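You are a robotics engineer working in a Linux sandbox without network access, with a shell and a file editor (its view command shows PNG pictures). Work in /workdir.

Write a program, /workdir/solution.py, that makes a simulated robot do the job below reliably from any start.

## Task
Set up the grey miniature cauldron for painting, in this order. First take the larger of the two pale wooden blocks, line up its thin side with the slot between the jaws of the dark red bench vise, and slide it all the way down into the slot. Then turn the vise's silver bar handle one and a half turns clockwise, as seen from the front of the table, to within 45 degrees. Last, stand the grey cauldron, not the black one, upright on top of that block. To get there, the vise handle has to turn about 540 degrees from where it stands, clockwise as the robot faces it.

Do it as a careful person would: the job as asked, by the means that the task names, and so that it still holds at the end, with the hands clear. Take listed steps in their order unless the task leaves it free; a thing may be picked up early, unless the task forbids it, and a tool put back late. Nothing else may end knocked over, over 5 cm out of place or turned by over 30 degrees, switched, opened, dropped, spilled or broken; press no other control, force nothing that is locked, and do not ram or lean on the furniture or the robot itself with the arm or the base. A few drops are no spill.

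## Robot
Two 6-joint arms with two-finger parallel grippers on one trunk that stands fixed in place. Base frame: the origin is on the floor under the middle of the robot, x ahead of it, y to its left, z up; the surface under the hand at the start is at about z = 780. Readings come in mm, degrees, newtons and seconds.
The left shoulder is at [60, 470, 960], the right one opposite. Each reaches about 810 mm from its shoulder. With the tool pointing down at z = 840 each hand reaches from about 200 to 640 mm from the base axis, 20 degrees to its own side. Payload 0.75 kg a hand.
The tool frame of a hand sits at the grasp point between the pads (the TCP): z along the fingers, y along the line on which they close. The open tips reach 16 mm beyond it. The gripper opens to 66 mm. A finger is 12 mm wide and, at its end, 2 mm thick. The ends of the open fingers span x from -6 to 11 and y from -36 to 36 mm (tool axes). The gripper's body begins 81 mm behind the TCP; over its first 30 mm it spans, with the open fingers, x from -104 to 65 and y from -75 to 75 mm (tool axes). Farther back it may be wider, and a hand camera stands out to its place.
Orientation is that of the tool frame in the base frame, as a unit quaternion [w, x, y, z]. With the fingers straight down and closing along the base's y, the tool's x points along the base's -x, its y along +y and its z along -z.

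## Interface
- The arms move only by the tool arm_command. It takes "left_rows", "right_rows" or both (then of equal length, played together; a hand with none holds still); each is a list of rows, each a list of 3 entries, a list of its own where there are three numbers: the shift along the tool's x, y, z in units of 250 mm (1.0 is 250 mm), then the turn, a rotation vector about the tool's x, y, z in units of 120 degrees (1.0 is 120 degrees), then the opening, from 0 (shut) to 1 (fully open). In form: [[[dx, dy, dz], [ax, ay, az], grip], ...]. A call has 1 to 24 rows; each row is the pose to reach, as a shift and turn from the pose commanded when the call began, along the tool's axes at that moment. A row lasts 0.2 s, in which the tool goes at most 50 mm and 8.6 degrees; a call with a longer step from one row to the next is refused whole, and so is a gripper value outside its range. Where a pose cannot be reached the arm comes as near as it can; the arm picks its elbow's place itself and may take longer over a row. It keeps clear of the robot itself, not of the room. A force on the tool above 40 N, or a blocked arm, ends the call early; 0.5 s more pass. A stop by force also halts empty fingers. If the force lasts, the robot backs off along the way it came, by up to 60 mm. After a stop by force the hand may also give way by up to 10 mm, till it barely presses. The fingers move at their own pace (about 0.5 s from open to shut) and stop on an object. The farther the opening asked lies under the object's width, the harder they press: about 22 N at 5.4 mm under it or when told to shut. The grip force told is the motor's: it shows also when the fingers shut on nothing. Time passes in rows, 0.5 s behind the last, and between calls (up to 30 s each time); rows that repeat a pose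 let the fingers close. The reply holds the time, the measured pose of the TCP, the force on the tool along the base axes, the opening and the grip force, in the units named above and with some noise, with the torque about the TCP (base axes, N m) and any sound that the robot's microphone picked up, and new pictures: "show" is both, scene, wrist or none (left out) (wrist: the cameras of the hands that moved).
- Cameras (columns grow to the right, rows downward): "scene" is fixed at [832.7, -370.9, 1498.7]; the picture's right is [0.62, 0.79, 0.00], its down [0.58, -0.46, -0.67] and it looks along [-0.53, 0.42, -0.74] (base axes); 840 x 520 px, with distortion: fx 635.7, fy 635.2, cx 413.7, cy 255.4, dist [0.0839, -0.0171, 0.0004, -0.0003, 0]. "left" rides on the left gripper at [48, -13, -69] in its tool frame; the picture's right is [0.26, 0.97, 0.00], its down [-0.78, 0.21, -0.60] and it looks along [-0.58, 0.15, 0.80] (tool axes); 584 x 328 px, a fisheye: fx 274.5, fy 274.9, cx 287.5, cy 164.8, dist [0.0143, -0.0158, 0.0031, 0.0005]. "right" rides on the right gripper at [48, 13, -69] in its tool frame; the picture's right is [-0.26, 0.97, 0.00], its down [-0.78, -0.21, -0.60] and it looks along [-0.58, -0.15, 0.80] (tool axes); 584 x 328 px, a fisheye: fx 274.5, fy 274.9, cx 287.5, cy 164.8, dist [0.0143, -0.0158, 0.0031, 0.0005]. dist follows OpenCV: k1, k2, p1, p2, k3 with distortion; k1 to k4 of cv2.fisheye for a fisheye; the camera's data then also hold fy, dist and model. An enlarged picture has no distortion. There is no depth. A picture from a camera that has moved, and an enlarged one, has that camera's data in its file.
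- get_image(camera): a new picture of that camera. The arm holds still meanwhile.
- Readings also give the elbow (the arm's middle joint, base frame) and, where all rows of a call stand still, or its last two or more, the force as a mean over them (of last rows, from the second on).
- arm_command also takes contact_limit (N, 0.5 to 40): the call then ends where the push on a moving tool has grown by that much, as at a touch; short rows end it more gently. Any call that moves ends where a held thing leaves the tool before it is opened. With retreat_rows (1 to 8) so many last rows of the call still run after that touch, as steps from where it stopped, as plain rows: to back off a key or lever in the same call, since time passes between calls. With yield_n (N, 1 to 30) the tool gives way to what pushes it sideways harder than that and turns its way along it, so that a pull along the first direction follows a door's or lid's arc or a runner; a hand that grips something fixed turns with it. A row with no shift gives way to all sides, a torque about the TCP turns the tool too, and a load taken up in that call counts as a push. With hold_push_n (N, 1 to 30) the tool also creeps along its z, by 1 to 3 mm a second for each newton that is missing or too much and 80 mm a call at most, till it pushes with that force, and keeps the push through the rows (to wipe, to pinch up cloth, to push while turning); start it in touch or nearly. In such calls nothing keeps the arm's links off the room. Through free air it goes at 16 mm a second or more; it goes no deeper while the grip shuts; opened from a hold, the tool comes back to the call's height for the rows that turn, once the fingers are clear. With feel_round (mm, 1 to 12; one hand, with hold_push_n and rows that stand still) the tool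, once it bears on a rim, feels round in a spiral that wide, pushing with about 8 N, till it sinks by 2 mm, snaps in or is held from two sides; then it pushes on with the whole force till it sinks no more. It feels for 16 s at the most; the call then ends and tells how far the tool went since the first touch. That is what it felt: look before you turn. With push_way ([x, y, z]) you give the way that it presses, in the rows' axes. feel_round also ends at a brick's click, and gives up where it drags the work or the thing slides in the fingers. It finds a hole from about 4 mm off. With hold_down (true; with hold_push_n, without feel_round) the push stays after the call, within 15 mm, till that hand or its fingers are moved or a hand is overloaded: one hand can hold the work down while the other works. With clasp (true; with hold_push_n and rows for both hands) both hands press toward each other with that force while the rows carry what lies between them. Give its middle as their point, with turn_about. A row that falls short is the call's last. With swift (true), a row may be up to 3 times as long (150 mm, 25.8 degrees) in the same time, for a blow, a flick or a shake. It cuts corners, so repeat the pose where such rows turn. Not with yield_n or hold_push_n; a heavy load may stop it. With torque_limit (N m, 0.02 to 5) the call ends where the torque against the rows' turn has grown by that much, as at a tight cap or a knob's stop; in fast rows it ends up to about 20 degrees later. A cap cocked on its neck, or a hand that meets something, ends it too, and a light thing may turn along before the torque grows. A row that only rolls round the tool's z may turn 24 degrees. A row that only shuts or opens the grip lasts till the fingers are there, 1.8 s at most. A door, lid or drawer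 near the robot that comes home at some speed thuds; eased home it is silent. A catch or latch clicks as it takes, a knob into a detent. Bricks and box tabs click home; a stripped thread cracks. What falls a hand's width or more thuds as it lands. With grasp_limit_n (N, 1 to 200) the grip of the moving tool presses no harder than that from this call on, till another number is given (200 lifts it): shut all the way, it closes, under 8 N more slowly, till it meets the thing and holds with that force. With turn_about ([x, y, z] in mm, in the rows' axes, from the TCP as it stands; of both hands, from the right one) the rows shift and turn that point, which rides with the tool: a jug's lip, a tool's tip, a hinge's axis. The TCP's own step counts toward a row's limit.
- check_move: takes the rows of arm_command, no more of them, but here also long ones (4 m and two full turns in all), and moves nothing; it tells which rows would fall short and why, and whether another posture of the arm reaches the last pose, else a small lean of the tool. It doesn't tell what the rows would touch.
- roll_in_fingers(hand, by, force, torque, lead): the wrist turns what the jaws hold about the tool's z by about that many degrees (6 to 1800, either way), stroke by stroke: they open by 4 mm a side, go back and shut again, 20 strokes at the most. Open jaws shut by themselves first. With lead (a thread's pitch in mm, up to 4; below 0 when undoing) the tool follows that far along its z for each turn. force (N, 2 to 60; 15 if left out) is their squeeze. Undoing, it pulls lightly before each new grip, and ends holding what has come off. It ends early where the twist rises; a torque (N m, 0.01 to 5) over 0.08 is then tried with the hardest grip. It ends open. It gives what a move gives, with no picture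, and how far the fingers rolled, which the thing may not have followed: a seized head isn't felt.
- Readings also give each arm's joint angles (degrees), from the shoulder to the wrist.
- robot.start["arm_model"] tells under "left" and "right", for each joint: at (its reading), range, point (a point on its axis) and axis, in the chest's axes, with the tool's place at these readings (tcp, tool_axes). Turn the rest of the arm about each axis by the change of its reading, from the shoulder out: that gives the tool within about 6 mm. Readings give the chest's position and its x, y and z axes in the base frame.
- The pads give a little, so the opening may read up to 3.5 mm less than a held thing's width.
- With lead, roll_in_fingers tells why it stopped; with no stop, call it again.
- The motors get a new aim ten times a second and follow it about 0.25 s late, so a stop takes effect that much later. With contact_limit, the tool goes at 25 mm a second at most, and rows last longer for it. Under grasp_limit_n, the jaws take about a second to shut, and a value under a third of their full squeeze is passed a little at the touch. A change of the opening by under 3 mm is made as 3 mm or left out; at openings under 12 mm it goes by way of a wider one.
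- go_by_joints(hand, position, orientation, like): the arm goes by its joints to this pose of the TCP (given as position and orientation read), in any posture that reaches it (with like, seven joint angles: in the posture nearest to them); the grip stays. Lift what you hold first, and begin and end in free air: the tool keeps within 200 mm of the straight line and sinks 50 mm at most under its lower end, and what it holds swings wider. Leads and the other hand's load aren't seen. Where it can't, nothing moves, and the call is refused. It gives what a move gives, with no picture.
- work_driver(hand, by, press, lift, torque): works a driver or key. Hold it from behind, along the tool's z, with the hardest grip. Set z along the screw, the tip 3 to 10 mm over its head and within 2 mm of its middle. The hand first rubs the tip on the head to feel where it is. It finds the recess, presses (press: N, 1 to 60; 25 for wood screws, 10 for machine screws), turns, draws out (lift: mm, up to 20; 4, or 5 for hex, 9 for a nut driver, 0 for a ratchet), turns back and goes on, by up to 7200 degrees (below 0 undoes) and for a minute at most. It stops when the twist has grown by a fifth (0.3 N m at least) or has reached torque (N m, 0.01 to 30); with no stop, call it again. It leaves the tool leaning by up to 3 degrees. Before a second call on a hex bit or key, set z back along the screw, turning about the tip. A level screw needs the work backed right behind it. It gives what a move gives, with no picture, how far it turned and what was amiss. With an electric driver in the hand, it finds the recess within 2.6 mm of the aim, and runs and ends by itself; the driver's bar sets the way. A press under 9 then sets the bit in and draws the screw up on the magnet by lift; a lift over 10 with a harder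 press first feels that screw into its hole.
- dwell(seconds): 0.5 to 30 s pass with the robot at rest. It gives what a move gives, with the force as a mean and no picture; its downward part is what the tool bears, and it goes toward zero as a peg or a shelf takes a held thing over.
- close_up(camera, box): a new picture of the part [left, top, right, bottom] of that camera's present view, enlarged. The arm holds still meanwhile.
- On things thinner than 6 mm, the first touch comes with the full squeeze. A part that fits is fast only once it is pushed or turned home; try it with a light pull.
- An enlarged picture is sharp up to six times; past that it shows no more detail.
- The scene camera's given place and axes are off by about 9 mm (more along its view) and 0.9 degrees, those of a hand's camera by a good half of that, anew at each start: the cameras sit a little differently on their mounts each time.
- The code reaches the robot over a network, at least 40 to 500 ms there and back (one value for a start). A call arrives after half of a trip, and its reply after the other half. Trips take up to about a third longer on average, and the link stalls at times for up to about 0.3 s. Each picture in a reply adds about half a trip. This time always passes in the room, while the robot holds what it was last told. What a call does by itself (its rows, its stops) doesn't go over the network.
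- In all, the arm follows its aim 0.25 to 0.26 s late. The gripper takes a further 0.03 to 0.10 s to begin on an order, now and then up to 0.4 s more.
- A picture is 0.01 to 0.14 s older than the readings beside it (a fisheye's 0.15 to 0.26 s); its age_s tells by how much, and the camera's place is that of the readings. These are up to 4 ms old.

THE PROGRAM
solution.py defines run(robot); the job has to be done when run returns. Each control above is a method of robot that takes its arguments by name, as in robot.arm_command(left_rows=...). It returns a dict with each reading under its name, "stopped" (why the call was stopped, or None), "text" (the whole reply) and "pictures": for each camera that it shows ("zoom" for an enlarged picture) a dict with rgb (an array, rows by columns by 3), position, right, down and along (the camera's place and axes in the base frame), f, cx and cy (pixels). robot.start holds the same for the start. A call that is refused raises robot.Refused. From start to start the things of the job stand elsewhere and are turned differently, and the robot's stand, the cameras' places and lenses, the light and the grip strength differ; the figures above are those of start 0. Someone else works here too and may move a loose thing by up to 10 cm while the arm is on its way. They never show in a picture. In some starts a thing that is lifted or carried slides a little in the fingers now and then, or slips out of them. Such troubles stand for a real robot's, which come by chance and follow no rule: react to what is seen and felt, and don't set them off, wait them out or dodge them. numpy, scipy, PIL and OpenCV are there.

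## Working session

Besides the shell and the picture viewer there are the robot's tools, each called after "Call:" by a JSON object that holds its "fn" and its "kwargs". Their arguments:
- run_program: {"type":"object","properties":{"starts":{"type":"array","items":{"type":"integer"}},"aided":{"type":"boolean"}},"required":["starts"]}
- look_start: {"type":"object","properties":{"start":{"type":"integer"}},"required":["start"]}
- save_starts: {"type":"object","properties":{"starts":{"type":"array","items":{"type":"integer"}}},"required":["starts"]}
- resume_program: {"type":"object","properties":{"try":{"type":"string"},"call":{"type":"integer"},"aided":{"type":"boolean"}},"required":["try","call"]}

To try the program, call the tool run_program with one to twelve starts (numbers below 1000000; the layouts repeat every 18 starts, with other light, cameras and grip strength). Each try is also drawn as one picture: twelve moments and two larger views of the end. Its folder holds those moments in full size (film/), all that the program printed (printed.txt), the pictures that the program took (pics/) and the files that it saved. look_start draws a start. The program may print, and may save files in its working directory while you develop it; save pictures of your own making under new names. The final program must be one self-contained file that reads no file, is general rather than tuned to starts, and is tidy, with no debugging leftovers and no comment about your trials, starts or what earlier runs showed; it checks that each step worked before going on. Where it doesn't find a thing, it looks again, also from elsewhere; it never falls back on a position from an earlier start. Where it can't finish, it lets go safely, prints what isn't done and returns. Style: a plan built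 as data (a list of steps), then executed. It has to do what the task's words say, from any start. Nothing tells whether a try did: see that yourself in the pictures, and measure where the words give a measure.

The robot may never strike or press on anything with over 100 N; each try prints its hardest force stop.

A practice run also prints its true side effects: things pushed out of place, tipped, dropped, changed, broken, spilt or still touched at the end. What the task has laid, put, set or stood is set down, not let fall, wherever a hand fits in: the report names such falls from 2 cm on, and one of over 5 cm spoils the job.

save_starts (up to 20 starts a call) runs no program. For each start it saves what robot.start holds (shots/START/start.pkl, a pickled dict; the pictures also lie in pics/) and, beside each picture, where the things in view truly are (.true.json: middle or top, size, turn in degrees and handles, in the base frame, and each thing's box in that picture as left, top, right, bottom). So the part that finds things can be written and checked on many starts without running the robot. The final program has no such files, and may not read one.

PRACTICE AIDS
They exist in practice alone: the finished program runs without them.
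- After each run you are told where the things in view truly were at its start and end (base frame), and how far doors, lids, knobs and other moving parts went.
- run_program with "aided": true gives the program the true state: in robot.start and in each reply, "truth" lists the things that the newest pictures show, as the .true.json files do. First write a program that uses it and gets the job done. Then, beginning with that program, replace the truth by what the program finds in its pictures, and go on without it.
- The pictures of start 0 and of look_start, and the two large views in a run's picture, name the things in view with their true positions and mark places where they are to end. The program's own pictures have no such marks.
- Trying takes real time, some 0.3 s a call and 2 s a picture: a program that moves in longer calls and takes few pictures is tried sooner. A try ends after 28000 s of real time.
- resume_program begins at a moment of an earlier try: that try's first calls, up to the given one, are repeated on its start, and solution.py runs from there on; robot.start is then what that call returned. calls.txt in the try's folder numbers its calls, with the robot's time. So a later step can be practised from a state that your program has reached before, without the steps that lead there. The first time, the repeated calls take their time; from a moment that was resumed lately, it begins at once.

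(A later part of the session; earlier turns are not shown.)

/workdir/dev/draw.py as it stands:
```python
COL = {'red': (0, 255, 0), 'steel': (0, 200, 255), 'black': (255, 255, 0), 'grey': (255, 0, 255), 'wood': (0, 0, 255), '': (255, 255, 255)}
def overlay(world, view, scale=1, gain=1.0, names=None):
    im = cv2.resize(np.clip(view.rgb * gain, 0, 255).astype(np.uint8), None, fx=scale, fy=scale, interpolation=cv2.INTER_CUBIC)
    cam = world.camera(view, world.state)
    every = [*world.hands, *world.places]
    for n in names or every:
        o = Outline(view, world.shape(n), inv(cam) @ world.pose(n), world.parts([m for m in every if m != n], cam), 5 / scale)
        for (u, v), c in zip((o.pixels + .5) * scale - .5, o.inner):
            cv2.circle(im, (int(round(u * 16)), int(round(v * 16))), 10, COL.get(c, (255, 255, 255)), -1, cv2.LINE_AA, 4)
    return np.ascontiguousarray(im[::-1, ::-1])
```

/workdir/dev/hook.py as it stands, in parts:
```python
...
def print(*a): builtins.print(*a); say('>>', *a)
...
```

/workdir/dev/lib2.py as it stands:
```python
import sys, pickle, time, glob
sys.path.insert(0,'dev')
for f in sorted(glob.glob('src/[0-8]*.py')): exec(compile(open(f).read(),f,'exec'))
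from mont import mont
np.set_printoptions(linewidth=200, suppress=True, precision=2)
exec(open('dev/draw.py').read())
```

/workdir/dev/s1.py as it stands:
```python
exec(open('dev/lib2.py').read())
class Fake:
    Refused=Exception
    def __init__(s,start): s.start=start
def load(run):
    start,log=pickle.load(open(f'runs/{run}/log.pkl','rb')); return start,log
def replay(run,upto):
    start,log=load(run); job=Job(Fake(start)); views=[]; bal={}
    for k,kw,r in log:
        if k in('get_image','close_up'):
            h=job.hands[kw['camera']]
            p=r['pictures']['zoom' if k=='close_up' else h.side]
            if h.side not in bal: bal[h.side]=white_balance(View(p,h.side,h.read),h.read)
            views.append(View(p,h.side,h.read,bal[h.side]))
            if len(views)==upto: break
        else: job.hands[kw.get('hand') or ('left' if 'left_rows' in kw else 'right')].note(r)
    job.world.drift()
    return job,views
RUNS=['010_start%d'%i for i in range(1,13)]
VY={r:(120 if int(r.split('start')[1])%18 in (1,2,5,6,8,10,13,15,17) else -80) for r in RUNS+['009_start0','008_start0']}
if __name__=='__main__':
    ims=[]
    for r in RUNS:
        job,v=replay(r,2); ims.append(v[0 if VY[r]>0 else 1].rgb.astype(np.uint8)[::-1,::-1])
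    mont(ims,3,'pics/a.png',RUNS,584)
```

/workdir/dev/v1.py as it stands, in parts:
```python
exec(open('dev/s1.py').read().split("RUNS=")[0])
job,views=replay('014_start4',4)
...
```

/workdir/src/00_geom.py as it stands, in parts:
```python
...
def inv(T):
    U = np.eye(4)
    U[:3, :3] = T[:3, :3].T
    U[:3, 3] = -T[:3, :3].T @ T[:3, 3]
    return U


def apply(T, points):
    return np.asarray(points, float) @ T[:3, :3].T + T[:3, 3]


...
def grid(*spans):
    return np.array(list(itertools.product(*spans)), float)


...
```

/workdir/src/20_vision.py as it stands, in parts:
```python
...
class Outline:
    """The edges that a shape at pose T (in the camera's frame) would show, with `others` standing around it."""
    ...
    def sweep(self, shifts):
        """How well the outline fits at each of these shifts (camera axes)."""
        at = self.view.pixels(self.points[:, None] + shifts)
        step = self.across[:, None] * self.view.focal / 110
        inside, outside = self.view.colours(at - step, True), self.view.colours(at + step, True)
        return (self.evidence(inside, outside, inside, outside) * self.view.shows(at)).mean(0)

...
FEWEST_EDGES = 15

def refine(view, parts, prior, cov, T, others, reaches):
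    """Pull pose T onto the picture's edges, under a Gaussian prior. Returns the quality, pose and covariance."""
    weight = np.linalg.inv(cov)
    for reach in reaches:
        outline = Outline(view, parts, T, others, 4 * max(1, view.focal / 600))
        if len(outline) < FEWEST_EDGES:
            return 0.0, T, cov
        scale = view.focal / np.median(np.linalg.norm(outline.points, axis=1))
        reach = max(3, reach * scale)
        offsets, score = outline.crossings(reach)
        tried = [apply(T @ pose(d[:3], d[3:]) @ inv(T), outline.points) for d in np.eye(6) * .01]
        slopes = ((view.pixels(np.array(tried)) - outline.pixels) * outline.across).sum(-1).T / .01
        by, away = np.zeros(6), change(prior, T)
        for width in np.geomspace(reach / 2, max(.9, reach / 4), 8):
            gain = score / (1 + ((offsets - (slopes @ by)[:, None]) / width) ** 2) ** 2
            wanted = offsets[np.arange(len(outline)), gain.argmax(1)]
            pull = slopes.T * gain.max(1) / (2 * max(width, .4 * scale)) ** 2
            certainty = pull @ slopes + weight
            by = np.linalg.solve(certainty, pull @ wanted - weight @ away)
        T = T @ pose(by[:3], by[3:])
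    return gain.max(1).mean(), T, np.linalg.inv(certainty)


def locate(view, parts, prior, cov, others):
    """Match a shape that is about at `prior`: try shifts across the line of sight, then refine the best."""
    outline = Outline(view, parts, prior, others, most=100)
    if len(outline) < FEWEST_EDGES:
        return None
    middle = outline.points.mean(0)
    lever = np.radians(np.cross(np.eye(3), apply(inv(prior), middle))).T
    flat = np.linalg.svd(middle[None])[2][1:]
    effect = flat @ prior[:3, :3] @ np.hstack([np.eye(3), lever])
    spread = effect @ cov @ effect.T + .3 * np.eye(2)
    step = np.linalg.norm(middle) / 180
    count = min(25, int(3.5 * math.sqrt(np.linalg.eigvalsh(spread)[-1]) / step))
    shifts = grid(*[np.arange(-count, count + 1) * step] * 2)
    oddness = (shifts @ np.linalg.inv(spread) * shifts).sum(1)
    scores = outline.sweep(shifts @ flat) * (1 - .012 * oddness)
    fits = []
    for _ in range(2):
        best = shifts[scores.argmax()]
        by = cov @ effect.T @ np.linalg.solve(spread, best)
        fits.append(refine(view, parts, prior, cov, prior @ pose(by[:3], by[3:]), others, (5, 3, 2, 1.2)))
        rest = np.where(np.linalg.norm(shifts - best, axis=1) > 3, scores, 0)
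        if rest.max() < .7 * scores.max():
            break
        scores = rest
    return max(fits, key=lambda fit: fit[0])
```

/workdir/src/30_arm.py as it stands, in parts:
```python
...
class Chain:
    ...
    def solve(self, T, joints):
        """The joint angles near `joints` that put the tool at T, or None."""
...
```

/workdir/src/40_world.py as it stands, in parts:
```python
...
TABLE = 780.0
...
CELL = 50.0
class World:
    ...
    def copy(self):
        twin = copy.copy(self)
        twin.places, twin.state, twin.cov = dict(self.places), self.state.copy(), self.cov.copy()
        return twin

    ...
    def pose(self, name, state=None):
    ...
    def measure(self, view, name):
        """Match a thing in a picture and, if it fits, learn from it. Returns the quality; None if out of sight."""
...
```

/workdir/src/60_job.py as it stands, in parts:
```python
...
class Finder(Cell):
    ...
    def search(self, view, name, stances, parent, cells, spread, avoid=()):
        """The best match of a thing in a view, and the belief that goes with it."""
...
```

View /workdir/pics/a.png

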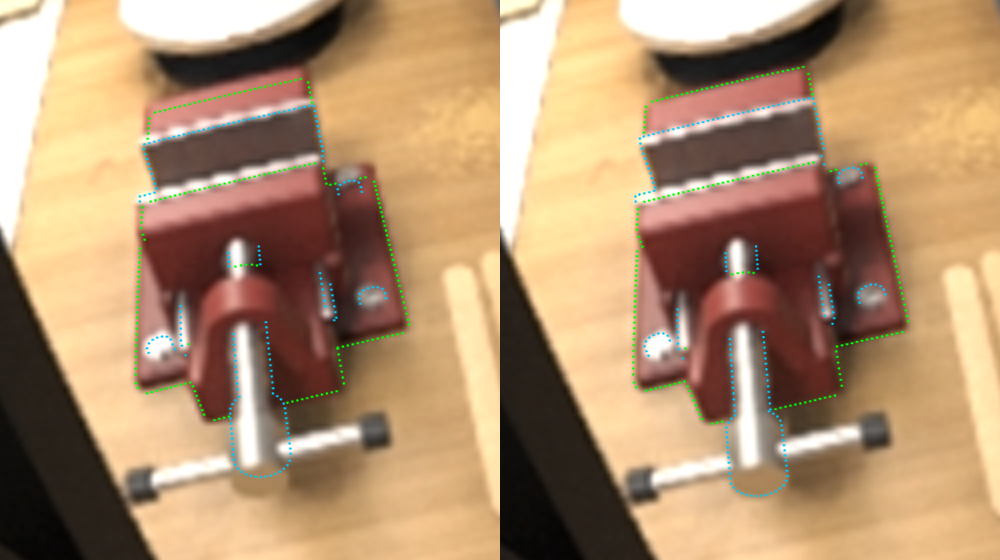

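```bash
cd /workdir; cat > dev/v2.py <<'E'
exec(open('dev/s1.py').read().split("RUNS=")[0])
runs=sorted(r.split('/')[1] for r in glob.glob('runs/01[1-9]_start*/log.pkl')+glob.glob('runs/0[2-9]*_start*/log.pkl') if '013_' not in r)
runs=[r for r in runs if len(sys.argv)<2 or r[:3] in sys.argv[1:]]
out=[]
for r in runs+['010_start%d'%i for i in range(1,13)]:
    side='left' if int(r.split('start')[1])%18 in (1,2,5,6,8,10,13,15,17) else 'right'
    job,views=replay(r,2 if r[:3]=='010' else 4)
    view=[v for v in views if v.carrier==side][-1]; w=job.world
    best=(0,None)
    for depth in (0,-6,6,-12,12):
        t=w.copy(); t.state[t.slots[side+' camera']][:3]+=view.mount[:3,2]*depth
        best=max(best,(t.measure(view,side) or 0,t),key=lambda o:round(o[0],1))
    w=job.world=best[1]
    stances=[pose((0,0,TABLE+dz),(0,0,yaw)) for yaw in range(-55,60,10) for dz in(-15,15)]
    cells=grid(np.arange(450,801,CELL),np.arange(-400,401,CELL),(0,))
    t=time.time(); q,w=job.search(view,'vise',stances,'base',cells,(25,25,15,.3,.3,12))
    out.append('%s %.2f %.1fs'%(r.replace('_start','/'),q,time.time()-t))
print(' | '.join(out))
E
export OMP_NUM_THREADS=1 OPENBLAS_NUM_THREADS=1; python3 dev/v2.py > tmp/a.txt & sleep 3; python3 - <<'E'
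s=open('/workdir/src/20_vision.py').read()
s=s.replace("""def refine(view, parts, prior, cov, T, others, reaches):""","""def refine(view, parts, prior, cov, T, others):""")
s=s.replace("""    for reach in reaches:
        outline""","""    reaches, spare = [5, 3, 2, 1.2], 6
    while reaches:
        outline""")
s=s.replace("reach = max(3, reach * scale)","reach = max(3, reaches[0] * scale)")
s=s.replace("""        T = T @ pose(by[:3], by[3:])
    return gain""","""        T = T @ pose(by[:3], by[3:])
        if spare and np.abs(slopes @ by).max() > reach / 5:
            spare -= 1
        else:
            reaches.pop(0)
    return gain""")
s=s.replace("others, (5, 3, 2, 1.2)))","others))")
open('/workdir/src/20_vision.py','w').write(s)
E
python3 dev/v2.py > tmp/b.txt; wait; cat tmp/a.txt; echo; cat tmp/b.txt
```

```text
011/0 0.61 11.3s | 012/0 0.62 11.1s | 012/1 0.63 9.3s | 012/2 0.63 8.2s | 012/3 0.57 9.6s | 014/1 0.61 9.3s | 014/4 0.38 8.7s | 014/5 0.55 6.4s | 014/7 0.62 11.7s | 010/1 0.61 7.5s | 010/2 0.63 8.9s | 010/3 0.58 11.4s | 010/4 0.42 7.8s | 010/5 0.53 7.8s | 010/6 0.59 7.7s | 010/7 0.62 8.4s | 010/8 0.63 6.4s | 010/9 0.62 7.9s | 010/10 0.58 5.2s | 010/11 0.51 7.1s | 010/12 0.59 7.7s

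011/0 0.61 11.3s | 012/0 0.61 11.4s | 012/1 0.62 10.2s | 012/2 0.64 7.9s | 012/3 0.57 12.0s | 014/1 0.61 7.8s | 014/4 0.41 6.0s | 014/5 0.56 6.5s | 014/7 0.62 11.0s | 010/1 0.62 9.1s | 010/2 0.64 7.9s | 010/3 0.58 12.5s | 010/4 0.41 8.7s | 010/5 0.53 8.0s | 010/6 0.59 7.4s | 010/7 0.61 7.7s | 010/8 0.62 8.4s | 010/9 0.62 10.2s | 010/10 0.60 9.0s | 010/11 0.52 6.4s | 010/12 0.60 7.2s
```

```bash
cd /workdir; python3 - <<'E'
s=open('/workdir/src/20_vision.py').read()
a=s.index("def locate(")
s=s[:a]+'''def locate(view, parts, prior, cov, others):
    """Match a shape that is about at `prior`: try shifts across and along the line of sight, and refine the best."""
    outline = Outline(view, parts, prior, others, most=100)
    if len(outline) < FEWEST_EDGES:
        return None
    middle = outline.points.mean(0)
    far, axes = np.linalg.norm(middle), np.linalg.svd(middle[None])[2]
    lever = np.radians(np.cross(np.eye(3), apply(inv(prior), middle))).T
    effect = axes @ prior[:3, :3] @ np.hstack([np.eye(3), lever])
    spread = effect @ cov @ effect.T + .3 * np.eye(3)
    across, along = spread[1:, 1:], np.linalg.inv(spread)[0, 0] ** -.5
    count = min(25, int(3.5 * math.sqrt(np.linalg.eigvalsh(across)[-1]) * 180 / far))
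    shifts = grid(*[np.arange(-count, count + 1) * far / 180] * 2)
    oddness = (shifts @ np.linalg.inv(across) * shifts).sum(1)
    scores = outline.sweep(shifts @ axes[1:]) * (1 - .012 * oddness)
    best = shifts[scores.argmax()]
    rest = np.where(np.linalg.norm(shifts - best, axis=1) > 3, scores, 0)
    picks = [best, shifts[rest.argmax()]] if rest.max() > .7 * scores.max() else [best]
    starts = [cov @ effect[1:].T @ np.linalg.solve(across, shift) for shift in picks]
    if along > far / 35:
        starts += [starts[0] + cov @ effect.T @ np.linalg.solve(spread, X * depth) for depth in (-along, along)]
    fits = [refine(view, parts, prior, cov, prior @ pose(by[:3], by[3:]), others) for by in starts]
    return max(fits, key=lambda fit: fit[0])


'''
open('/workdir/src/20_vision.py','w').write(s)
E
export OMP_NUM_THREADS=1 OPENBLAS_NUM_THREADS=1; python3 dev/v2.py
```

```text
011/0 0.61 8.3s | 012/0 0.61 8.8s | 012/1 0.62 11.0s | 012/2 0.64 10.0s | 012/3 0.59 12.4s | 014/1 0.61 8.6s | 014/4 0.50 9.3s | 014/5 0.56 10.0s | 014/7 0.62 9.5s | 010/1 0.62 6.7s | 010/2 0.64 6.1s | 010/3 0.58 9.8s | 010/4 0.52 6.3s | 010/5 0.53 6.4s | 010/6 0.59 6.0s | 010/7 0.62 9.2s | 010/8 0.62 7.3s | 010/9 0.62 12.3s | 010/10 0.60 10.2s | 010/11 0.52 9.6s | 010/12 0.60 11.8s
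```

```bash
cd /workdir; ls; wc -l src/*; cat build.sh; cat src/00_geom.py src/10_shapes.py
```

```text
build.sh
dev
pics
runs
shots
solution.py
src
start0
tmp
   96 src/00_geom.py
  124 src/10_shapes.py
  180 src/20_vision.py
  157 src/30_arm.py
  139 src/40_world.py
  166 src/50_moves.py
  388 src/60_job.py
 1250 total
#!/bin/bash
# usage: build.sh [dev]
cd /workdir
if [ "$1" = dev ]; then cat src/[0-8]*.py dev/draw.py $2 dev/hook.py > solution.py; else cat src/[0-8]*.py > solution.py; fi
python3 -c "compile(open('solution.py').read(),'solution.py','exec')" && wc -l solution.py
import copy
import functools
import itertools
import math
from typing import Callable, NamedTuple

import cv2
import numpy as np
from scipy.spatial import ConvexHull
from scipy.spatial.transform import Rotation


# ---------------------------------------------------------------- poses (4 x 4; mm and degrees)

X, Y, Z = np.eye(3)


def pose(place=(0, 0, 0), turn=(0, 0, 0)):
    T = np.eye(4)
    T[:3, :3] = cv2.Rodrigues(np.radians(np.asarray(turn, float)))[0]
    T[:3, 3] = place
    return T


def frame(place, axes):
    T = pose(place)
    T[:3, :3] = Rotation.from_matrix(np.array(axes, float).T).as_matrix()
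    return T


def inv(T):
    U = np.eye(4)
    U[:3, :3] = T[:3, :3].T
    U[:3, 3] = -T[:3, :3].T @ T[:3, 3]
    return U


def apply(T, points):
    return np.asarray(points, float) @ T[:3, :3].T + T[:3, 3]


def turn_of(T):
    return np.degrees(Rotation.from_matrix(T[:3, :3]).as_rotvec())


def yaw_of(T):
    return math.degrees(math.atan2(T[1, 0] - T[0, 1], T[0, 0] + T[1, 1]))


def tilt_of(T):
    return math.degrees(math.acos(np.clip(T[2, 2], -1, 1)))


def change(A, B):
    """The shift and turn that lead from pose A to pose B, in the axes of A."""
    D = inv(A) @ B
    return np.r_[D[:3, 3], turn_of(D)]


def nudged(T, by):
    """T shifted, and turned about its own origin, in the outer axes."""
    U = pose(turn=by[3:]) @ T
    U[:3, 3] = T[:3, 3] + by[:3]
    return U


def blend(A, B, share):
    by = change(A, B) * share
    return A @ pose(by[:3], by[3:])


def raised(T, height):
    return pose((0, 0, height)) @ T


def aimed(place, lean=0.0, heading=0.0):
    """Tool pose: fingers down, leaned forward by `lean`, then swung to `heading` about the vertical."""
    return pose(place, (0, 0, heading)) @ pose(turn=(0, 180 - lean, 0))


def wrap(angle, period=360.0):
    return (angle + period / 2) % period - period / 2


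def unit(v):
    return v / np.maximum(np.linalg.norm(v, axis=-1, keepdims=True), 1e-9)


def grid(*spans):
    return np.array(list(itertools.product(*spans)), float)


def sigmoid(x):
    return 1 / (1 + np.exp(-np.clip(x, -30, 30)))


# ---------------------------------------------------------------- shapes of the things

BALL = unit(np.array([d for d in grid(*[(-1, 0, 1)] * 3) if d.any()]))


class Part:
    """A convex body of one material: the hull of `points`, grown by `rounding`."""

    def __init__(self, points, material, rounding=0.0, creases=(), rough=False):
        self.points = np.asarray(points, float)
        self.material, self.rounding, self.creases, self.rough = material, rounding, creases, rough
        grown = (self.points[:, None] + rounding * BALL).reshape(-1, 3) if rounding else self.points
        self.planes = np.unique(ConvexHull(grown).equations.round(4), axis=0)
        self.middle = self.points.mean(0)
        self.radius = np.linalg.norm(self.points - self.middle, axis=1).max() + rounding

    def moved(self, T):
        part = copy.copy(self)
        part.points, part.middle, part.planes = apply(T, self.points), apply(T, self.middle), self.planes @ inv(T)
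        return part

    def distance(self, points):
        return (points @ self.planes[:, :3].T + self.planes[:, 3]).max(-1)

    def entry(self, rays):
        """How far from the origin each ray enters the body; infinite where it misses."""
        found = np.full(len(rays), np.inf)
        near = self.middle @ self.middle - (rays @ self.middle) ** 2 < self.radius ** 2
        slope = rays[near] @ self.planes[:, :3].T
        at = -self.planes[:, 3] / np.where(np.abs(slope) < 1e-9, 1e-9, slope)
        first = np.where(slope < 0, at, -np.inf).max(1)
        last = np.where(slope >= 0, at, np.inf).min(1)
        found[near] = np.where((first < last) & (first > 0), first, np.inf)
        return found

    def edges(self, spacing):
        """Outline and creases as seen from the origin: rows of point, tangent, outward normal, is-a-crease."""
        ahead = unit(self.middle)
        side = unit(np.cross(ahead, np.eye(3)[np.argmin(np.abs(ahead))]))
        depth = self.points @ ahead
        if self.rough or depth.min() < 1:
            return np.zeros((0, 10))
        flat = self.points @ np.column_stack([side, np.cross(ahead, side)]) / depth[:, None]
        ring = cv2.convexHull((flat * 1000).astype(np.float32), returnPoints=False).ravel()
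        pairs = list(zip(ring, np.roll(ring, -1)))
        known = {frozenset(pair) for pair in pairs}
        pairs = np.array(pairs + [pair for pair in self.creases if frozenset(pair) not in known])
        a, b = self.points[pairs[:, 0]], self.points[pairs[:, 1]]
        ends = np.cumsum(np.linalg.norm(unit(a) - unit(b), axis=1))
        at = np.arange(spacing / 2, ends[-1], spacing)
        k = np.searchsorted(ends, at)
        share = 1 - (ends[k] - at) / np.diff(ends, prepend=0)[k]
        normal = unit(np.cross(b, a))[k]
        points = a[k] + (b - a)[k] * share[:, None] + self.rounding * normal
        return np.column_stack([points, unit(b - a)[k], normal, k >= len(ring)])


def moved(parts, T):
    return [part.moved(T) for part in parts]


def box(x, y, z, material, rounding=0.0, **more):
    return Part(grid(*[(min(s) + rounding, max(s) - rounding) for s in (x, y, z)]), material, rounding, **more)


def lathe(profile, material, axis=2, middle=(0, 0, 0), rounding=0.0, sides=12):
    """A round body from pairs of radius and height along the given axis."""
    a = np.linspace(0, 2 * np.pi, sides, endpoint=False)
    rings = [np.column_stack([r * np.cos(a), r * np.sin(a), np.full(sides, h)]) for r, h in profile]
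    return Part(np.roll(np.vstack(rings), axis + 1, axis=1) + middle, material, rounding)


@functools.lru_cache(maxsize=None)
def gripper(gap):
    """The two fingers at this opening, the gripper's body and the wrist, in the tool frame."""
    wedge = np.array([(-1.8, -.1, 15.6), (8.2, -.1, 15.6), (-1.8, 1.2, 15.6), (8.2, 1.2, 15.6),
                      (-20.4, 5, -37.7), (18, 4.5, -37.7), (-18, 20, -37.7), (19.6, 22.6, -37.7)])
    knuckle = np.vstack([grid((-28, 31), (6, 31), (-60, -48)), grid((-19, 19), (4, 22), (-35,))])
    fingers = [Part((points + (0, gap / 2, 0)) * (1, side, 1), 'black', rough=points is knuckle)
               for side in (-1, 1) for points in (wedge, knuckle)]
    return fingers + [box((-104, 65), (-75, 75), (-111, -81), 'black', rough=True),
                      box((-45, 45), (-45, 45), (-240, -111), 'black', rough=True)]


FINGERTIP = np.array([3.2, 0, 15.6])

# The vise's frame lies on the table under the middle of the slot; x points from the handle to the fixed jaw.
SLOT_FLOOR, JAW_TOP = 30.0, 61.6
HUB = np.array([-123.0, 0, 44.0])
JAW_TRAVEL = 3.0 / 360
ARCH = [(11.9 * math.cos(a), 44 + 11.9 * math.sin(a)) for a in np.radians(np.linspace(20, 160, 9))]
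VISE = [box((-45.7, 48.5), (-49.6, 49.6), (0, 7.6), 'red', 1.9),
        box((13.3, 44.1), (-31.5, 31.5), (4, 33), 'red', 2),
        box((18.7, 43.2), (-31, 31), (28, 61), 'red', 1.2),
        box((16.1, 18.7), (-31.8, 31.8), (33.7, JAW_TOP), 'steel'),
        box((-75.7, 20), (-23.7, 23.7), (8, SLOT_FLOOR), 'red', 2),
        Part([(x, y, z) for x in (-74.8, -62.1) for y, z in ARCH + [(-17.6, 29), (17.6, 29)]], 'red', 1),
        *[box((-58.8, 15), (side * 23.2, side * 25.8), (24.6, 30), 'steel') for side in (-1, 1)],
        *[lathe([(4.7, 7), (4.7, 11.3)], 'steel', 2, at) for at in grid((-34.1, 36.8), (-39, 39), (0,))]]
JAW = [box((-34.3, -18.7), (-31.3, 31.3), (30, 60.8), 'red', 1.5),
       box((-39.1, -19.2), (-32.1, 32.1), (20, 34), 'red', 2),
       box((-18.7, -16.1), (-31.8, 31.8), (33.7, JAW_TOP), 'steel'),
       lathe([(5.2, -114), (5.2, -28)], 'steel', 0, HUB * (0, 0, 1)),
       lathe([(7.9, -130.9), (7.9, -113.2)], 'steel', 0, HUB * (0, 0, 1), sides=16)]
HANDLE = [lathe([(3, -30.5), (3, 30.5)], 'steel', 1),
          *[lathe([(5.1, side * 30.3), (5.1, side * 37.7)], 'black', 1) for side in (-1, 1)]]

# The block's thin side is along its x. The cauldron's lugs are along its y and one foot is on its x.
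BLOCK_HALF = np.array([12.5, 20, 20])
BLOCK = [box(*zip(-BLOCK_HALF, BLOCK_HALF), 'wood',
             creases=[(i, i | bit) for i in range(8) for bit in (1, 2, 4) if not i & bit])]
POT_HALF, FOOT_RADIUS, RIM_HEIGHT = 24.0, 15.3, 22.4
RIM = np.array([apply(pose(turn=Z * a), (24.8, 0, RIM_HEIGHT)) for a in range(0, 361, 20)])
POT_MARKS = [*[box((-3.2, 3.2), (side * 23, side * 30.4), (14.1, 21), 'grey', 1.2) for side in (-1, 1)],
             *[lathe([(1.4, -POT_HALF), (4.2, -15)], 'grey', 2, apply(pose(turn=Z * a), X * FOOT_RADIUS))
               for a in (0, 120, 240)]]
POT = [lathe([(13.2, -18), (20.6, -15), (22.9, -12), (25.9, -8), (27.8, -4), (28.8, 0), (29, 4), (28.2, 8),
              (26.6, 12), (24, 16)], 'grey', sides=32),
       lathe([(22.6, 14), (23.5, 21.2)], 'grey', sides=24),
       lathe([(20.2, 21.2), (20.2, 21.4)], 'hollow', sides=32),
       *[Part(ends, 'grey', 1.5) for ends in zip(RIM, RIM[1:])], *POT_MARKS]
SHAPES = {'vise': VISE, 'jaw': JAW, 'handle': HANDLE, 'block': BLOCK, 'cauldron': POT}
```

```bash
cd /workdir; cat src/20_vision.py
```

```text
# ---------------------------------------------------------------- matching shapes to pictures

class View:
    """One picture. `mount` is its camera's given pose on `carrier`, the hand that bears it."""

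    def __init__(self, picture, carrier, carrier_pose, balance=1.0):
        self.data, self.carrier, self.focal = picture, carrier, picture['f']
        self.rgb = (picture['rgb'] * balance).astype(np.float32)
        self.soft = cv2.GaussianBlur(self.rgb, (0, 0), self.focal / 275)
        self.mount = inv(carrier_pose) @ frame(picture['position'], [picture[k] for k in ('right', 'down', 'along')])
        self.fisheye = picture.get('model') == 'fisheye'

    def pixels(self, points):
        k = self.data.get('dist', np.zeros(4))
        if self.fisheye:
            off = np.maximum(np.hypot(points[..., 0], points[..., 1]), 1e-9)
            angle = np.arctan2(off, points[..., 2])
            xy = points[..., :2] * (angle * np.polyval([*k[::-1], 1], angle ** 2) / off)[..., None]
        else:
            xy = points[..., :2] / np.maximum(points[..., 2:], 1e-3)
            xy = xy * np.polyval([k[1], k[0], 1], np.minimum((xy * xy).sum(-1, keepdims=True), 2))
        return xy * [self.focal, self.data.get('fy', self.focal)] + [self.data['cx'], self.data['cy']]

    def colours(self, pixels, soft=False):
        return cv2.remap(self.soft if soft else self.rgb, pixels.astype(np.float32), None, cv2.INTER_LINEAR,
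                         borderMode=cv2.BORDER_REPLICATE)

    def shows(self, pixels, margin=4):
        height, width = self.rgb.shape[:2]
        u, v = np.abs(pixels[..., 0] - width / 2), np.abs(pixels[..., 1] - height / 2)
        inside = (u < width / 2 - margin) & (v < height / 2 - margin)
        return inside & (np.hypot(u, v) < .49 * width) if self.fisheye else inside


def white_balance(view, carrier_pose):
    """The gains that give the bare table top in front of a hand its usual colour."""
    bare = grid(np.arange(340, 481, 10), carrier_pose[1, 3] + np.arange(-100, 101, 10), (TABLE,))
    at = view.pixels(apply(inv(carrier_pose @ view.mount), bare))[None]
    return np.array([178, 142, 100]) / np.maximum(np.median(view.colours(at)[view.shows(at)], axis=0), 20)


def looks_like(material, colours):
    """How well pixel colours suit a material, from 0 to 1."""
    r, g, b = np.moveaxis(colours, -1, 0)
    red = sigmoid((np.minimum(r - g, r - 2 * g + b) / (r + g + 12) - .09) / .025)
    warmth = (r - b) / (r + b + 12)
    if material == 'red':
        return red
    if material == 'black':
        return sigmoid((80 - np.maximum(r, b)) / 10) * (1 - .7 * red)
    if material == 'grey':
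        return .25 + .75 * sigmoid((.2 - warmth) / .03)
    if material == 'wood':
        return sigmoid((warmth - .06) / .03) * sigmoid((r - 65) / 8) * (1 - .7 * red)
    return 1 - .7 * red


class Outline:
    """The edges that a shape at pose T (in the camera's frame) would show, with `others` standing around it."""

    def __init__(self, view, parts, T, others=(), spacing=4.0, most=None):
        self.view = view
        parts = moved(parts, T)
        each = [part.edges(spacing / view.focal) for part in parts]
        edges = np.column_stack([np.vstack(each), np.repeat(np.arange(len(each)), [len(e) for e in each])])
        whole = len(edges)
        edges = edges[view.shows(view.pixels(edges[:, :3]))]
        points, normals, crease, owner = edges[:, :3], edges[:, 6:9], edges[:, 9] > 0, edges[:, 10]
        far = np.linalg.norm(points, axis=1)
        aside = normals * np.maximum(far * 1.5 / view.focal, .4)[:, None]
        rays = unit(np.vstack([points - aside, points + aside, points]))
        everything = parts + list(others)
        hits = np.array([part.entry(rays) for part in everything]).reshape(len(everything), 3, len(points))
        depth = hits.min(0)
        first = np.where(np.isinf(depth), -1, hits.argmin(0))
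        inner, outer = np.array([part.material for part in everything] + [''])[first[:2]]
        free = (depth[2] > far - .6) | ((first[2] == owner) & ~crease)
        bordering = (first[0] == owner) & (inner != outer) & ((depth[1] > far - 2) | (first[1] < len(parts)))
        keep = np.flatnonzero(free & (crease | bordering))
        self.share = len(keep) / max(whole, 1)
        if most and len(keep) > most:
            keep = keep[np.linspace(0, len(keep) - 1, most).astype(int)]
        self.points, self.inner, self.outer = points[keep], inner[keep], outer[keep]
        self.pixels = view.pixels(self.points)
        self.along = unit(view.pixels(self.points + .05 * edges[keep, 3:6]) - self.pixels)
        self.across = self.along[:, ::-1] * (1, -1)
        outward = view.pixels(self.points + .05 * normals[keep]) - self.pixels
        self.across *= np.sign((outward * self.across).sum(1))[:, None]

    def __len__(self):
        return len(self.points)

    def evidence(self, inside, outside, near_inside, near_outside):
        """From 0 to 1: a sharp change of colour, with the right materials on its two sides."""
        contrast = ((near_inside - near_outside) ** 2).sum(-1) / ((near_inside + near_outside).sum(-1) / 760 + .05)
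        score = contrast / (contrast + 16 ** 2)
        for a, b in set(zip(self.inner, self.outer)):
            k = (self.inner == a) & (self.outer == b)
            score[k] *= looks_like(a, inside[k])
            if b:
                score[k] *= looks_like(b, outside[k])
            elif a in ('red', 'black'):
                score[k] *= 1 - .85 * looks_like(a, outside[k])
        return score

    def sweep(self, shifts):
        """How well the outline fits at each of these shifts (camera axes)."""
        at = self.view.pixels(self.points[:, None] + shifts)
        step = self.across[:, None] * self.view.focal / 110
        inside, outside = self.view.colours(at - step, True), self.view.colours(at + step, True)
        return (self.evidence(inside, outside, inside, outside) * self.view.shows(at)).mean(0)

    def crossings(self, reach):
        """The picture's edges up to `reach` pixels across the outline: their offsets and their evidence."""
        steps = np.arange(-reach - 3.5, reach + 3.51, .5)
        at = self.pixels[:, None] + steps[:, None] * self.across[:, None]
        c = sum(self.view.colours(at + k * self.along[:, None]) for k in (-1.5, 0, 1.5)) / 3
        slope = np.linalg.norm(c[:, 4:-8] - c[:, 8:-4], axis=-1)
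        before, here, after = slope[:, :-2], slope[:, 1:-1], slope[:, 2:]
        offsets = steps[7:-7] + np.clip((before - after) / np.minimum(before - 2 * here + after, -1e-6), -1, 1) / 4
        score = self.evidence(c[:, 2:-12], c[:, 12:-2], c[:, 5:-9], c[:, 9:-5])
        return offsets, score * (here >= before) * (here > after) * self.view.shows(at[:, 7:-7], 2)


FEWEST_EDGES = 15


def refine(view, parts, prior, cov, T, others):
    """Pull pose T onto the picture's edges, under a Gaussian prior. Returns the quality, pose and covariance."""
    weight = np.linalg.inv(cov)
    reaches, spare = [5, 3, 2, 1.2], 6
    while reaches:
        outline = Outline(view, parts, T, others, 4 * max(1, view.focal / 600))
        if len(outline) < FEWEST_EDGES:
            return 0.0, T, cov
        scale = view.focal / np.median(np.linalg.norm(outline.points, axis=1))
        reach = max(3, reaches[0] * scale)
        offsets, score = outline.crossings(reach)
        tried = [apply(T @ pose(d[:3], d[3:]) @ inv(T), outline.points) for d in np.eye(6) * .01]
        slopes = ((view.pixels(np.array(tried)) - outline.pixels) * outline.across).sum(-1).T / .01
        by, away = np.zeros(6), change(prior, T)
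        for width in np.geomspace(reach / 2, max(.9, reach / 4), 8):
            gain = score / (1 + ((offsets - (slopes @ by)[:, None]) / width) ** 2) ** 2
            wanted = offsets[np.arange(len(outline)), gain.argmax(1)]
            pull = slopes.T * gain.max(1) / (2 * max(width, .4 * scale)) ** 2
            certainty = pull @ slopes + weight
            by = np.linalg.solve(certainty, pull @ wanted - weight @ away)
        T = T @ pose(by[:3], by[3:])
        if spare and np.abs(slopes @ by).max() > reach / 5:
            spare -= 1
        else:
            reaches.pop(0)
    return gain.max(1).mean(), T, np.linalg.inv(certainty)


def locate(view, parts, prior, cov, others):
    """Match a shape that is about at `prior`: try shifts across and along the line of sight, and refine the best."""
    outline = Outline(view, parts, prior, others, most=100)
    if len(outline) < FEWEST_EDGES:
        return None
    middle = outline.points.mean(0)
    far, axes = np.linalg.norm(middle), np.linalg.svd(middle[None])[2]
    lever = np.radians(np.cross(np.eye(3), apply(inv(prior), middle))).T
    effect = axes @ prior[:3, :3] @ np.hstack([np.eye(3), lever])
    spread = effect @ cov @ effect.T + .3 * np.eye(3)
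    across, along = spread[1:, 1:], np.linalg.inv(spread)[0, 0] ** -.5
    count = min(25, int(3.5 * math.sqrt(np.linalg.eigvalsh(across)[-1]) * 180 / far))
    shifts = grid(*[np.arange(-count, count + 1) * far / 180] * 2)
    oddness = (shifts @ np.linalg.inv(across) * shifts).sum(1)
    scores = outline.sweep(shifts @ axes[1:]) * (1 - .012 * oddness)
    best = shifts[scores.argmax()]
    rest = np.where(np.linalg.norm(shifts - best, axis=1) > 3, scores, 0)
    picks = [best, shifts[rest.argmax()]] if rest.max() > .7 * scores.max() else [best]
    starts = [cov @ effect[1:].T @ np.linalg.solve(across, shift) for shift in picks]
    if along > far / 35:
        starts += [starts[0] + cov @ effect.T @ np.linalg.solve(spread, X * depth) for depth in (-along, along)]
    fits = [refine(view, parts, prior, cov, prior @ pose(by[:3], by[3:]), others) for by in starts]
    return max(fits, key=lambda fit: fit[0])
```

```bash
cd /workdir; cat src/30_arm.py src/40_world.py
```

```text
# ---------------------------------------------------------------- the arms

class Chain:
    """Kinematics of one arm, from the robot's own arm model."""

    def __init__(self, start, side):
        model = start['arm_model'][side]
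        chest = frame(start['chest position'], start['chest axes'])
        self.used = [i for i, (low, high) in enumerate(model['range']) if high > low]
        self.rest, self.ranges, points, axes = (np.array(model[k], float)[self.used]
                                                for k in ('at', 'range', 'point', 'axis'))
        self.points, self.axes = apply(chest, points), unit(axes) @ chest[:3, :3].T
        self.tip = chest @ frame(model['tcp'], model['tool_axes'])
        self.hand = 1 if side == 'right' else -1

    def links(self, joints):
        T, links = np.eye(4), []
        for axis, point, angle in zip(self.axes, self.points, joints - self.rest):
            step = pose(turn=axis * angle)
            step[:3, 3] = point - step[:3, :3] @ point
            T = T @ step
            links.append(T)
        return np.array(links)

    def tool(self, joints):
        return self.links(joints)[-1] @ self.tip

    def solve(self, T, joints):
        """The joint angles near `joints` that put the tool at T, or None."""
        weights = np.array([1, 1, 1, 4, 4, 4.0])
        for _ in range(40):
            links = self.links(joints)
            now = links[-1] @ self.tip
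            error = np.r_[T[:3, 3] - now[:3, 3], turn_of(T @ inv(now))] * weights
            if np.abs(error).max() < .02:
                return joints
            axes = np.einsum('kij,kj->ki', links[:, :3, :3], self.axes)
            points = np.einsum('kij,kj->ki', links[:, :3, :3], self.points) + links[:, :3, 3]
            slopes = np.hstack([np.radians(np.cross(axes, now[:3, 3] - points)), axes]) * weights
            step = np.linalg.solve(slopes @ slopes.T + 1e-3 * np.eye(6), slopes @ error)
            joints = joints + step * min(1, 25 / np.abs(step).max())
        return None

    def posture(self, T):
        """The joint angles for T with the elbow up and the wrist bent downward, or None."""
        way = apply(T, (0, 0, -200)) - self.points[1]
        waist = self.hand * math.degrees(math.atan2(way[1], way[0]))
        joints = self.solve(T, np.array([waist, 25, 85, 0, 60, wrap(waist - self.hand * (yaw_of(T @ inv(aimed((0, 0, 0))))))]))
        if joints is None:
            return None
        if joints[4] < 0:
            joints = joints * (1, 1, 1, 1, -1, 1) + (0, 0, 0, 180, 0, 180)
        joints = self.solve(T, wrap(joints))
        return joints if self.allows(joints) else None

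    def allows(self, joints):
        return (joints is not None and joints[2] > 30
                and np.all(joints > self.ranges[:, 0] + 4) and np.all(joints < self.ranges[:, 1] - 4))

    def strain(self, joints):
        """Zero for a comfortable posture; it grows as the elbow or the wrist straightens or a joint nears its end."""
        ends = np.minimum(joints - self.ranges[:, 0], self.ranges[:, 1] - joints).min()
        return sum(max(0, lack) ** 2 for lack in ((62 - joints[2]) / 12, (32 - joints[4]) / 10, (35 - ends) / 20))


class Hand:
    """One arm. Each joint rests short of its aim by a sag and by friction; both are learned and made up for."""
    WIDEST = 66.0
    SAG = (.05, 1.55, .55, 0, .1, 0)
    FRICTION = (.12, 1.35, .15, .15, .2, .1)
    SLACK = np.array([.04, .05, .07, .2, .2, .3])

    def __init__(self, robot, side):
        self.robot, self.side, self.chain = robot, side, Chain(robot.start, side)
        self.outward, self.way = -self.chain.hand, np.ones(6)
        self.opening = self.asked = 1.0
        self.trail = np.column_stack([self.SAG, self.FRICTION])
        self.doubt = np.array([np.diag([.3, .1]) ** 2] * 6)
        self.note(robot.start)
        self.aim, self.seen_at = self.read, self.joints

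    def note(self, reply):
        w, x, y, z = reply[self.side + '_orientation']
        self.read = frame(reply[self.side + '_position'], Rotation.from_quat([x, y, z, w]).as_matrix().T)
        told = np.array(reply[self.side + '_joint angles'], float)[self.chain.used]
        solved = self.chain.solve(self.read, told)
        self.joints = told if solved is None or np.abs(solved - told).max() > 3 else solved
        self.gap = reply[self.side + '_finger_gap']

    def crept(self, shift):
        """Take note that the arm has come to rest a little off its last reading."""
        joints = self.chain.solve(pose(shift) @ self.read, self.joints)
        if joints is not None:
            self.read, self.joints = pose(shift) @ self.read, joints

    def jump(self, joints):
        """Go to a posture through free air by the robot's own joint move, which also makes the aim known."""
        T = self.chain.tool(joints)
        like = np.zeros(7)
        like[self.chain.used] = joints
        self.way = np.where(joints < self.joints, -1.0, 1.0)
        reply = self.robot.go_by_joints(hand=self.side, position=T[:3, 3].tolist(), like=like.tolist(),
                                        orientation=np.roll(Rotation.from_matrix(T[:3, :3]).as_quat(), 1).tolist())
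        self.note(self.robot.dwell(seconds=.6))
        self.aim = self.read if reply['stopped'] else T
        return not reply['stopped']

    def follow(self, postures, free=True):
        """Run through joint postures, one a row. Returns False if the arm was stopped."""
        aims, last, way = [], self.joints, self.way
        for joints in postures:
            moving = np.abs(joints - last) > self.SLACK
            before, way = way, np.where(moving, np.sign(joints - last), way)
            lead = way * self.trail[:, 1] - self.trail[:, 0]
            if not aims and way[1] != before[1]:
                aims.append(self.chain.tool(last + lead))
            aims.append(self.chain.tool(joints + lead))
            last = np.where(moving, joints, last)
        self.way = way
        done = self.command(aims + aims[-1:])
        if done and free:
            self.learn(self.joints - (postures[-1] + lead))
        return done

    def learn(self, lags):
        for j, lag in enumerate(lags):
            seen = np.array([1, -self.way[j]])
            doubt = self.doubt[j] + np.diag([.12, .02]) ** 2
            gain = doubt @ seen / (seen @ doubt @ seen + .1 ** 2)
            self.trail[j] += gain * np.clip(lag - seen @ self.trail[j], -1.5, 1.5)
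            self.doubt[j] = doubt - np.outer(gain, seen @ doubt)
        self.trail[:, 1] = np.clip(self.trail[:, 1], 0, np.array(self.FRICTION) + .5)

    def command(self, aims, **limits):
        rows = []
        for A, B in zip([self.aim] + aims, aims):
            by = change(A, B)
            count = int(max(np.linalg.norm(by[:3]) / 48, np.linalg.norm(by[3:]) / 8.2)) + 1
            rows += [blend(A, B, (k + 1) / count) for k in range(count)]
        while rows:
            batch, rows = rows[:24], rows[24:]
            steps = [change(self.aim, T) for T in batch]
            limits[self.side + '_rows'] = [[(s[:3] / 250).tolist(), (s[3:] / 120).tolist(), self.opening] for s in steps]
            reply = self.robot.arm_command(**limits)
            self.note(reply)
            self.aim, self.asked = batch[-1], self.opening
            if reply['stopped']:
                self.aim = self.read
                self.doubt[:, 0, 0] += .3 ** 2
                return False
        return True

    def open_to(self, gap, **limits):
        self.opening = float(np.clip(gap / self.WIDEST, 0, 1))
        return self.command([self.aim] * 2, **limits)


# ---------------------------------------------------------------- what is known of the hands and the things

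TABLE = 780.0
GOOD_MATCH = {'vise': .35, 'handle': .3, 'block': .3, 'cauldron': .26, 'left': .65, 'right': .65}
CELL = 50.0


class World:
    """A Gaussian belief about the errors of the joints and cameras and about the poses of the things."""
    MISMATCH = np.diag([.3, .3, .3, .25, .25, .25]) ** 2
    PLAY = np.array([.15, .2, .25, .6, .45, .6])

    def __init__(self, hands):
        self.hands, self.places = hands, {}
        names = list(hands) + [side + ' camera' for side in hands] + list(SHAPES)
        self.slots = {name: slice(6 * i, 6 * i + 6) for i, name in enumerate(names)}
        self.state, self.cov = np.zeros(6 * len(names)), np.zeros((6 * len(names),) * 2)
        for side in hands:
            self.loosen(side, (.8, .8, 1, 2.5, 2.5, 3))
            self.loosen(side + ' camera', (3.5, 3.5, 4.5, .35, .35, .35))

    def copy(self):
        twin = copy.copy(self)
        twin.places, twin.state, twin.cov = dict(self.places), self.state.copy(), self.cov.copy()
        return twin

    def loosen(self, name, spread):
        self.cov[self.slots[name], self.slots[name]] += np.diag(spread) ** 2

    def put(self, name, T, parent, spread):
        """Take the thing to be at T in the frame of `parent`, give or take `spread`."""
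        slot = self.slots[name]
        self.places[name] = parent, T
        self.state[slot] = self.cov[slot] = self.cov[:, slot] = 0
        self.loosen(name, spread)
        if name == 'vise':
            self.places.setdefault('jaw', ('vise', np.eye(4)))

    def hand_over(self, name, parent, spread):
        """From now on the thing, where it is, goes with another parent."""
        self.put(name, self.within(name, parent), parent, spread)

    def pose(self, name, state=None):
        state = self.state if state is None else state
        if name == 'base':
            return np.eye(4)
        if name in self.hands:
            return self.hands[name].chain.tool(self.hands[name].joints + state[self.slots[name]])
        parent, T = self.places[name]
        return self.pose(parent, state) @ nudged(T, state[self.slots[name]])

    def within(self, name, other):
        return inv(self.pose(other)) @ self.pose(name)

    def camera(self, view, state):
        return self.pose(view.carrier, state) @ nudged(view.mount, state[self.slots[view.carrier + ' camera']])

    def shape(self, name):
        return gripper(self.hands[name].gap) if name in self.hands else SHAPES[name]

    def held_by(self, side):
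        return [name for name, (parent, _) in self.places.items() if parent == side]

    def parts(self, names, origin=np.eye(4)):
        return [part for name in names for part in moved(self.shape(name), inv(origin) @ self.pose(name))]

    def drift(self):
        """The gears have play, so the joints' errors change a little with each move."""
        for side, hand in self.hands.items():
            travel = np.abs(hand.joints - hand.seen_at)
            self.loosen(side, self.PLAY * np.clip(travel / 8 + travel.max() / 40, .12, 1))
            hand.seen_at = hand.joints

    def others(self, view, *names):
        """The parts of everything else, as the camera of this view has them."""
        return self.parts([n for n in [*self.hands, *self.places] if n not in names], self.camera(view, self.state))

    def exposed(self, view, name):
        """The share of a thing that is in the picture and isn't hidden by something else."""
        points = np.vstack([part.points for part in self.parts([name], self.camera(view, self.state))])
        depth = np.min([part.entry(unit(points)) for part in self.others(view, name)], axis=0)
        return np.mean(view.shows(view.pixels(points)) & (depth > np.linalg.norm(points, axis=1) - 1))

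    def measure(self, view, name):
        """Match a thing in a picture and, if it fits, learn from it. Returns the quality; None if out of sight."""
        def seen(state):
            return inv(self.camera(view, state)) @ self.pose(name, state)

        prior = seen(self.state)
        slopes = np.column_stack([change(prior, seen(self.state + d)) for d in np.eye(len(self.state)) * .01]) / .01
        cov = slopes @ self.cov @ slopes.T + self.MISMATCH
        names = [name, 'jaw'] if name == 'vise' else [name]
        fit = locate(view, self.parts(names, self.pose(name)), prior, cov, self.others(view, *names))
        if fit is None:
            return None
        quality, T, remaining = fit
        if quality >= GOOD_MATCH[name]:
            gain, by = self.cov @ slopes.T @ np.linalg.inv(cov), np.zeros(len(self.state))
            for _ in range(3):
                by = gain @ (change(seen(self.state + by), T) + slopes @ by)
            self.state, self.cov = self.state + by, self.cov - gain @ (cov - remaining) @ gain.T
        return quality

    def spin(self, view, name, parts, axis, angles):
        """Turn the belief of a thing about one of its axes, to the angle at which these parts of it show best."""
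        T = inv(self.camera(view, self.state)) @ self.pose(name)
        others = self.others(view, name) + moved([part for part in SHAPES[name] if part not in parts], T)
        scale = view.focal / np.linalg.norm(T[:3, 3])

        def score(angle):
            outline = Outline(view, parts, T @ pose(turn=axis * angle), others, max(2, scale))
            return (outline.crossings(max(2, 1.2 * scale))[1].max(1) - .4).sum() if len(outline) else 0

        parent, rest = self.places[name]
        self.places[name] = parent, rest @ pose(turn=axis * max(angles, key=score))
        turn = np.r_[0, 0, 0, rest[:3, :3] @ axis * 4]
        self.cov[self.slots[name], self.slots[name]] += np.outer(turn, turn)

    def candidates(self, view, parts, stances, parent, cells, count):
        """The best poses (in the frame of `parent`) of a shape in any of `stances`, in squares around `cells`."""
        ground = inv(self.camera(view, self.state)) @ self.pose(parent)
        span = np.arange(-CELL / 2, CELL / 2, 2.5)
        shifts, found = grid(span, span, (0,)), []
        for cell in cells:
            at = view.pixels(apply(ground, cell + shifts + stances[0][:3, 3] * (0, 0, 1)))[None]
            if (looks_like(parts[0].material, view.colours(at, True)) * view.shows(at)).max() < .6:
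                continue
            for stance in stances:
                outline = Outline(view, parts, ground @ pose(cell) @ stance, most=56)
                if len(outline) >= FEWEST_EDGES:
                    scores = outline.sweep(shifts @ ground[:3, :3].T)
                    found.append((scores.max(), pose(cell + shifts[scores.argmax()]) @ stance))
        best = []
        for _, T in sorted(found, key=lambda f: -f[0]):
            if sum(np.linalg.norm(T[:3, 3] - U[:3, 3]) < 20 for U in best) < 2:
                best.append(T)
        return best[:count]
```

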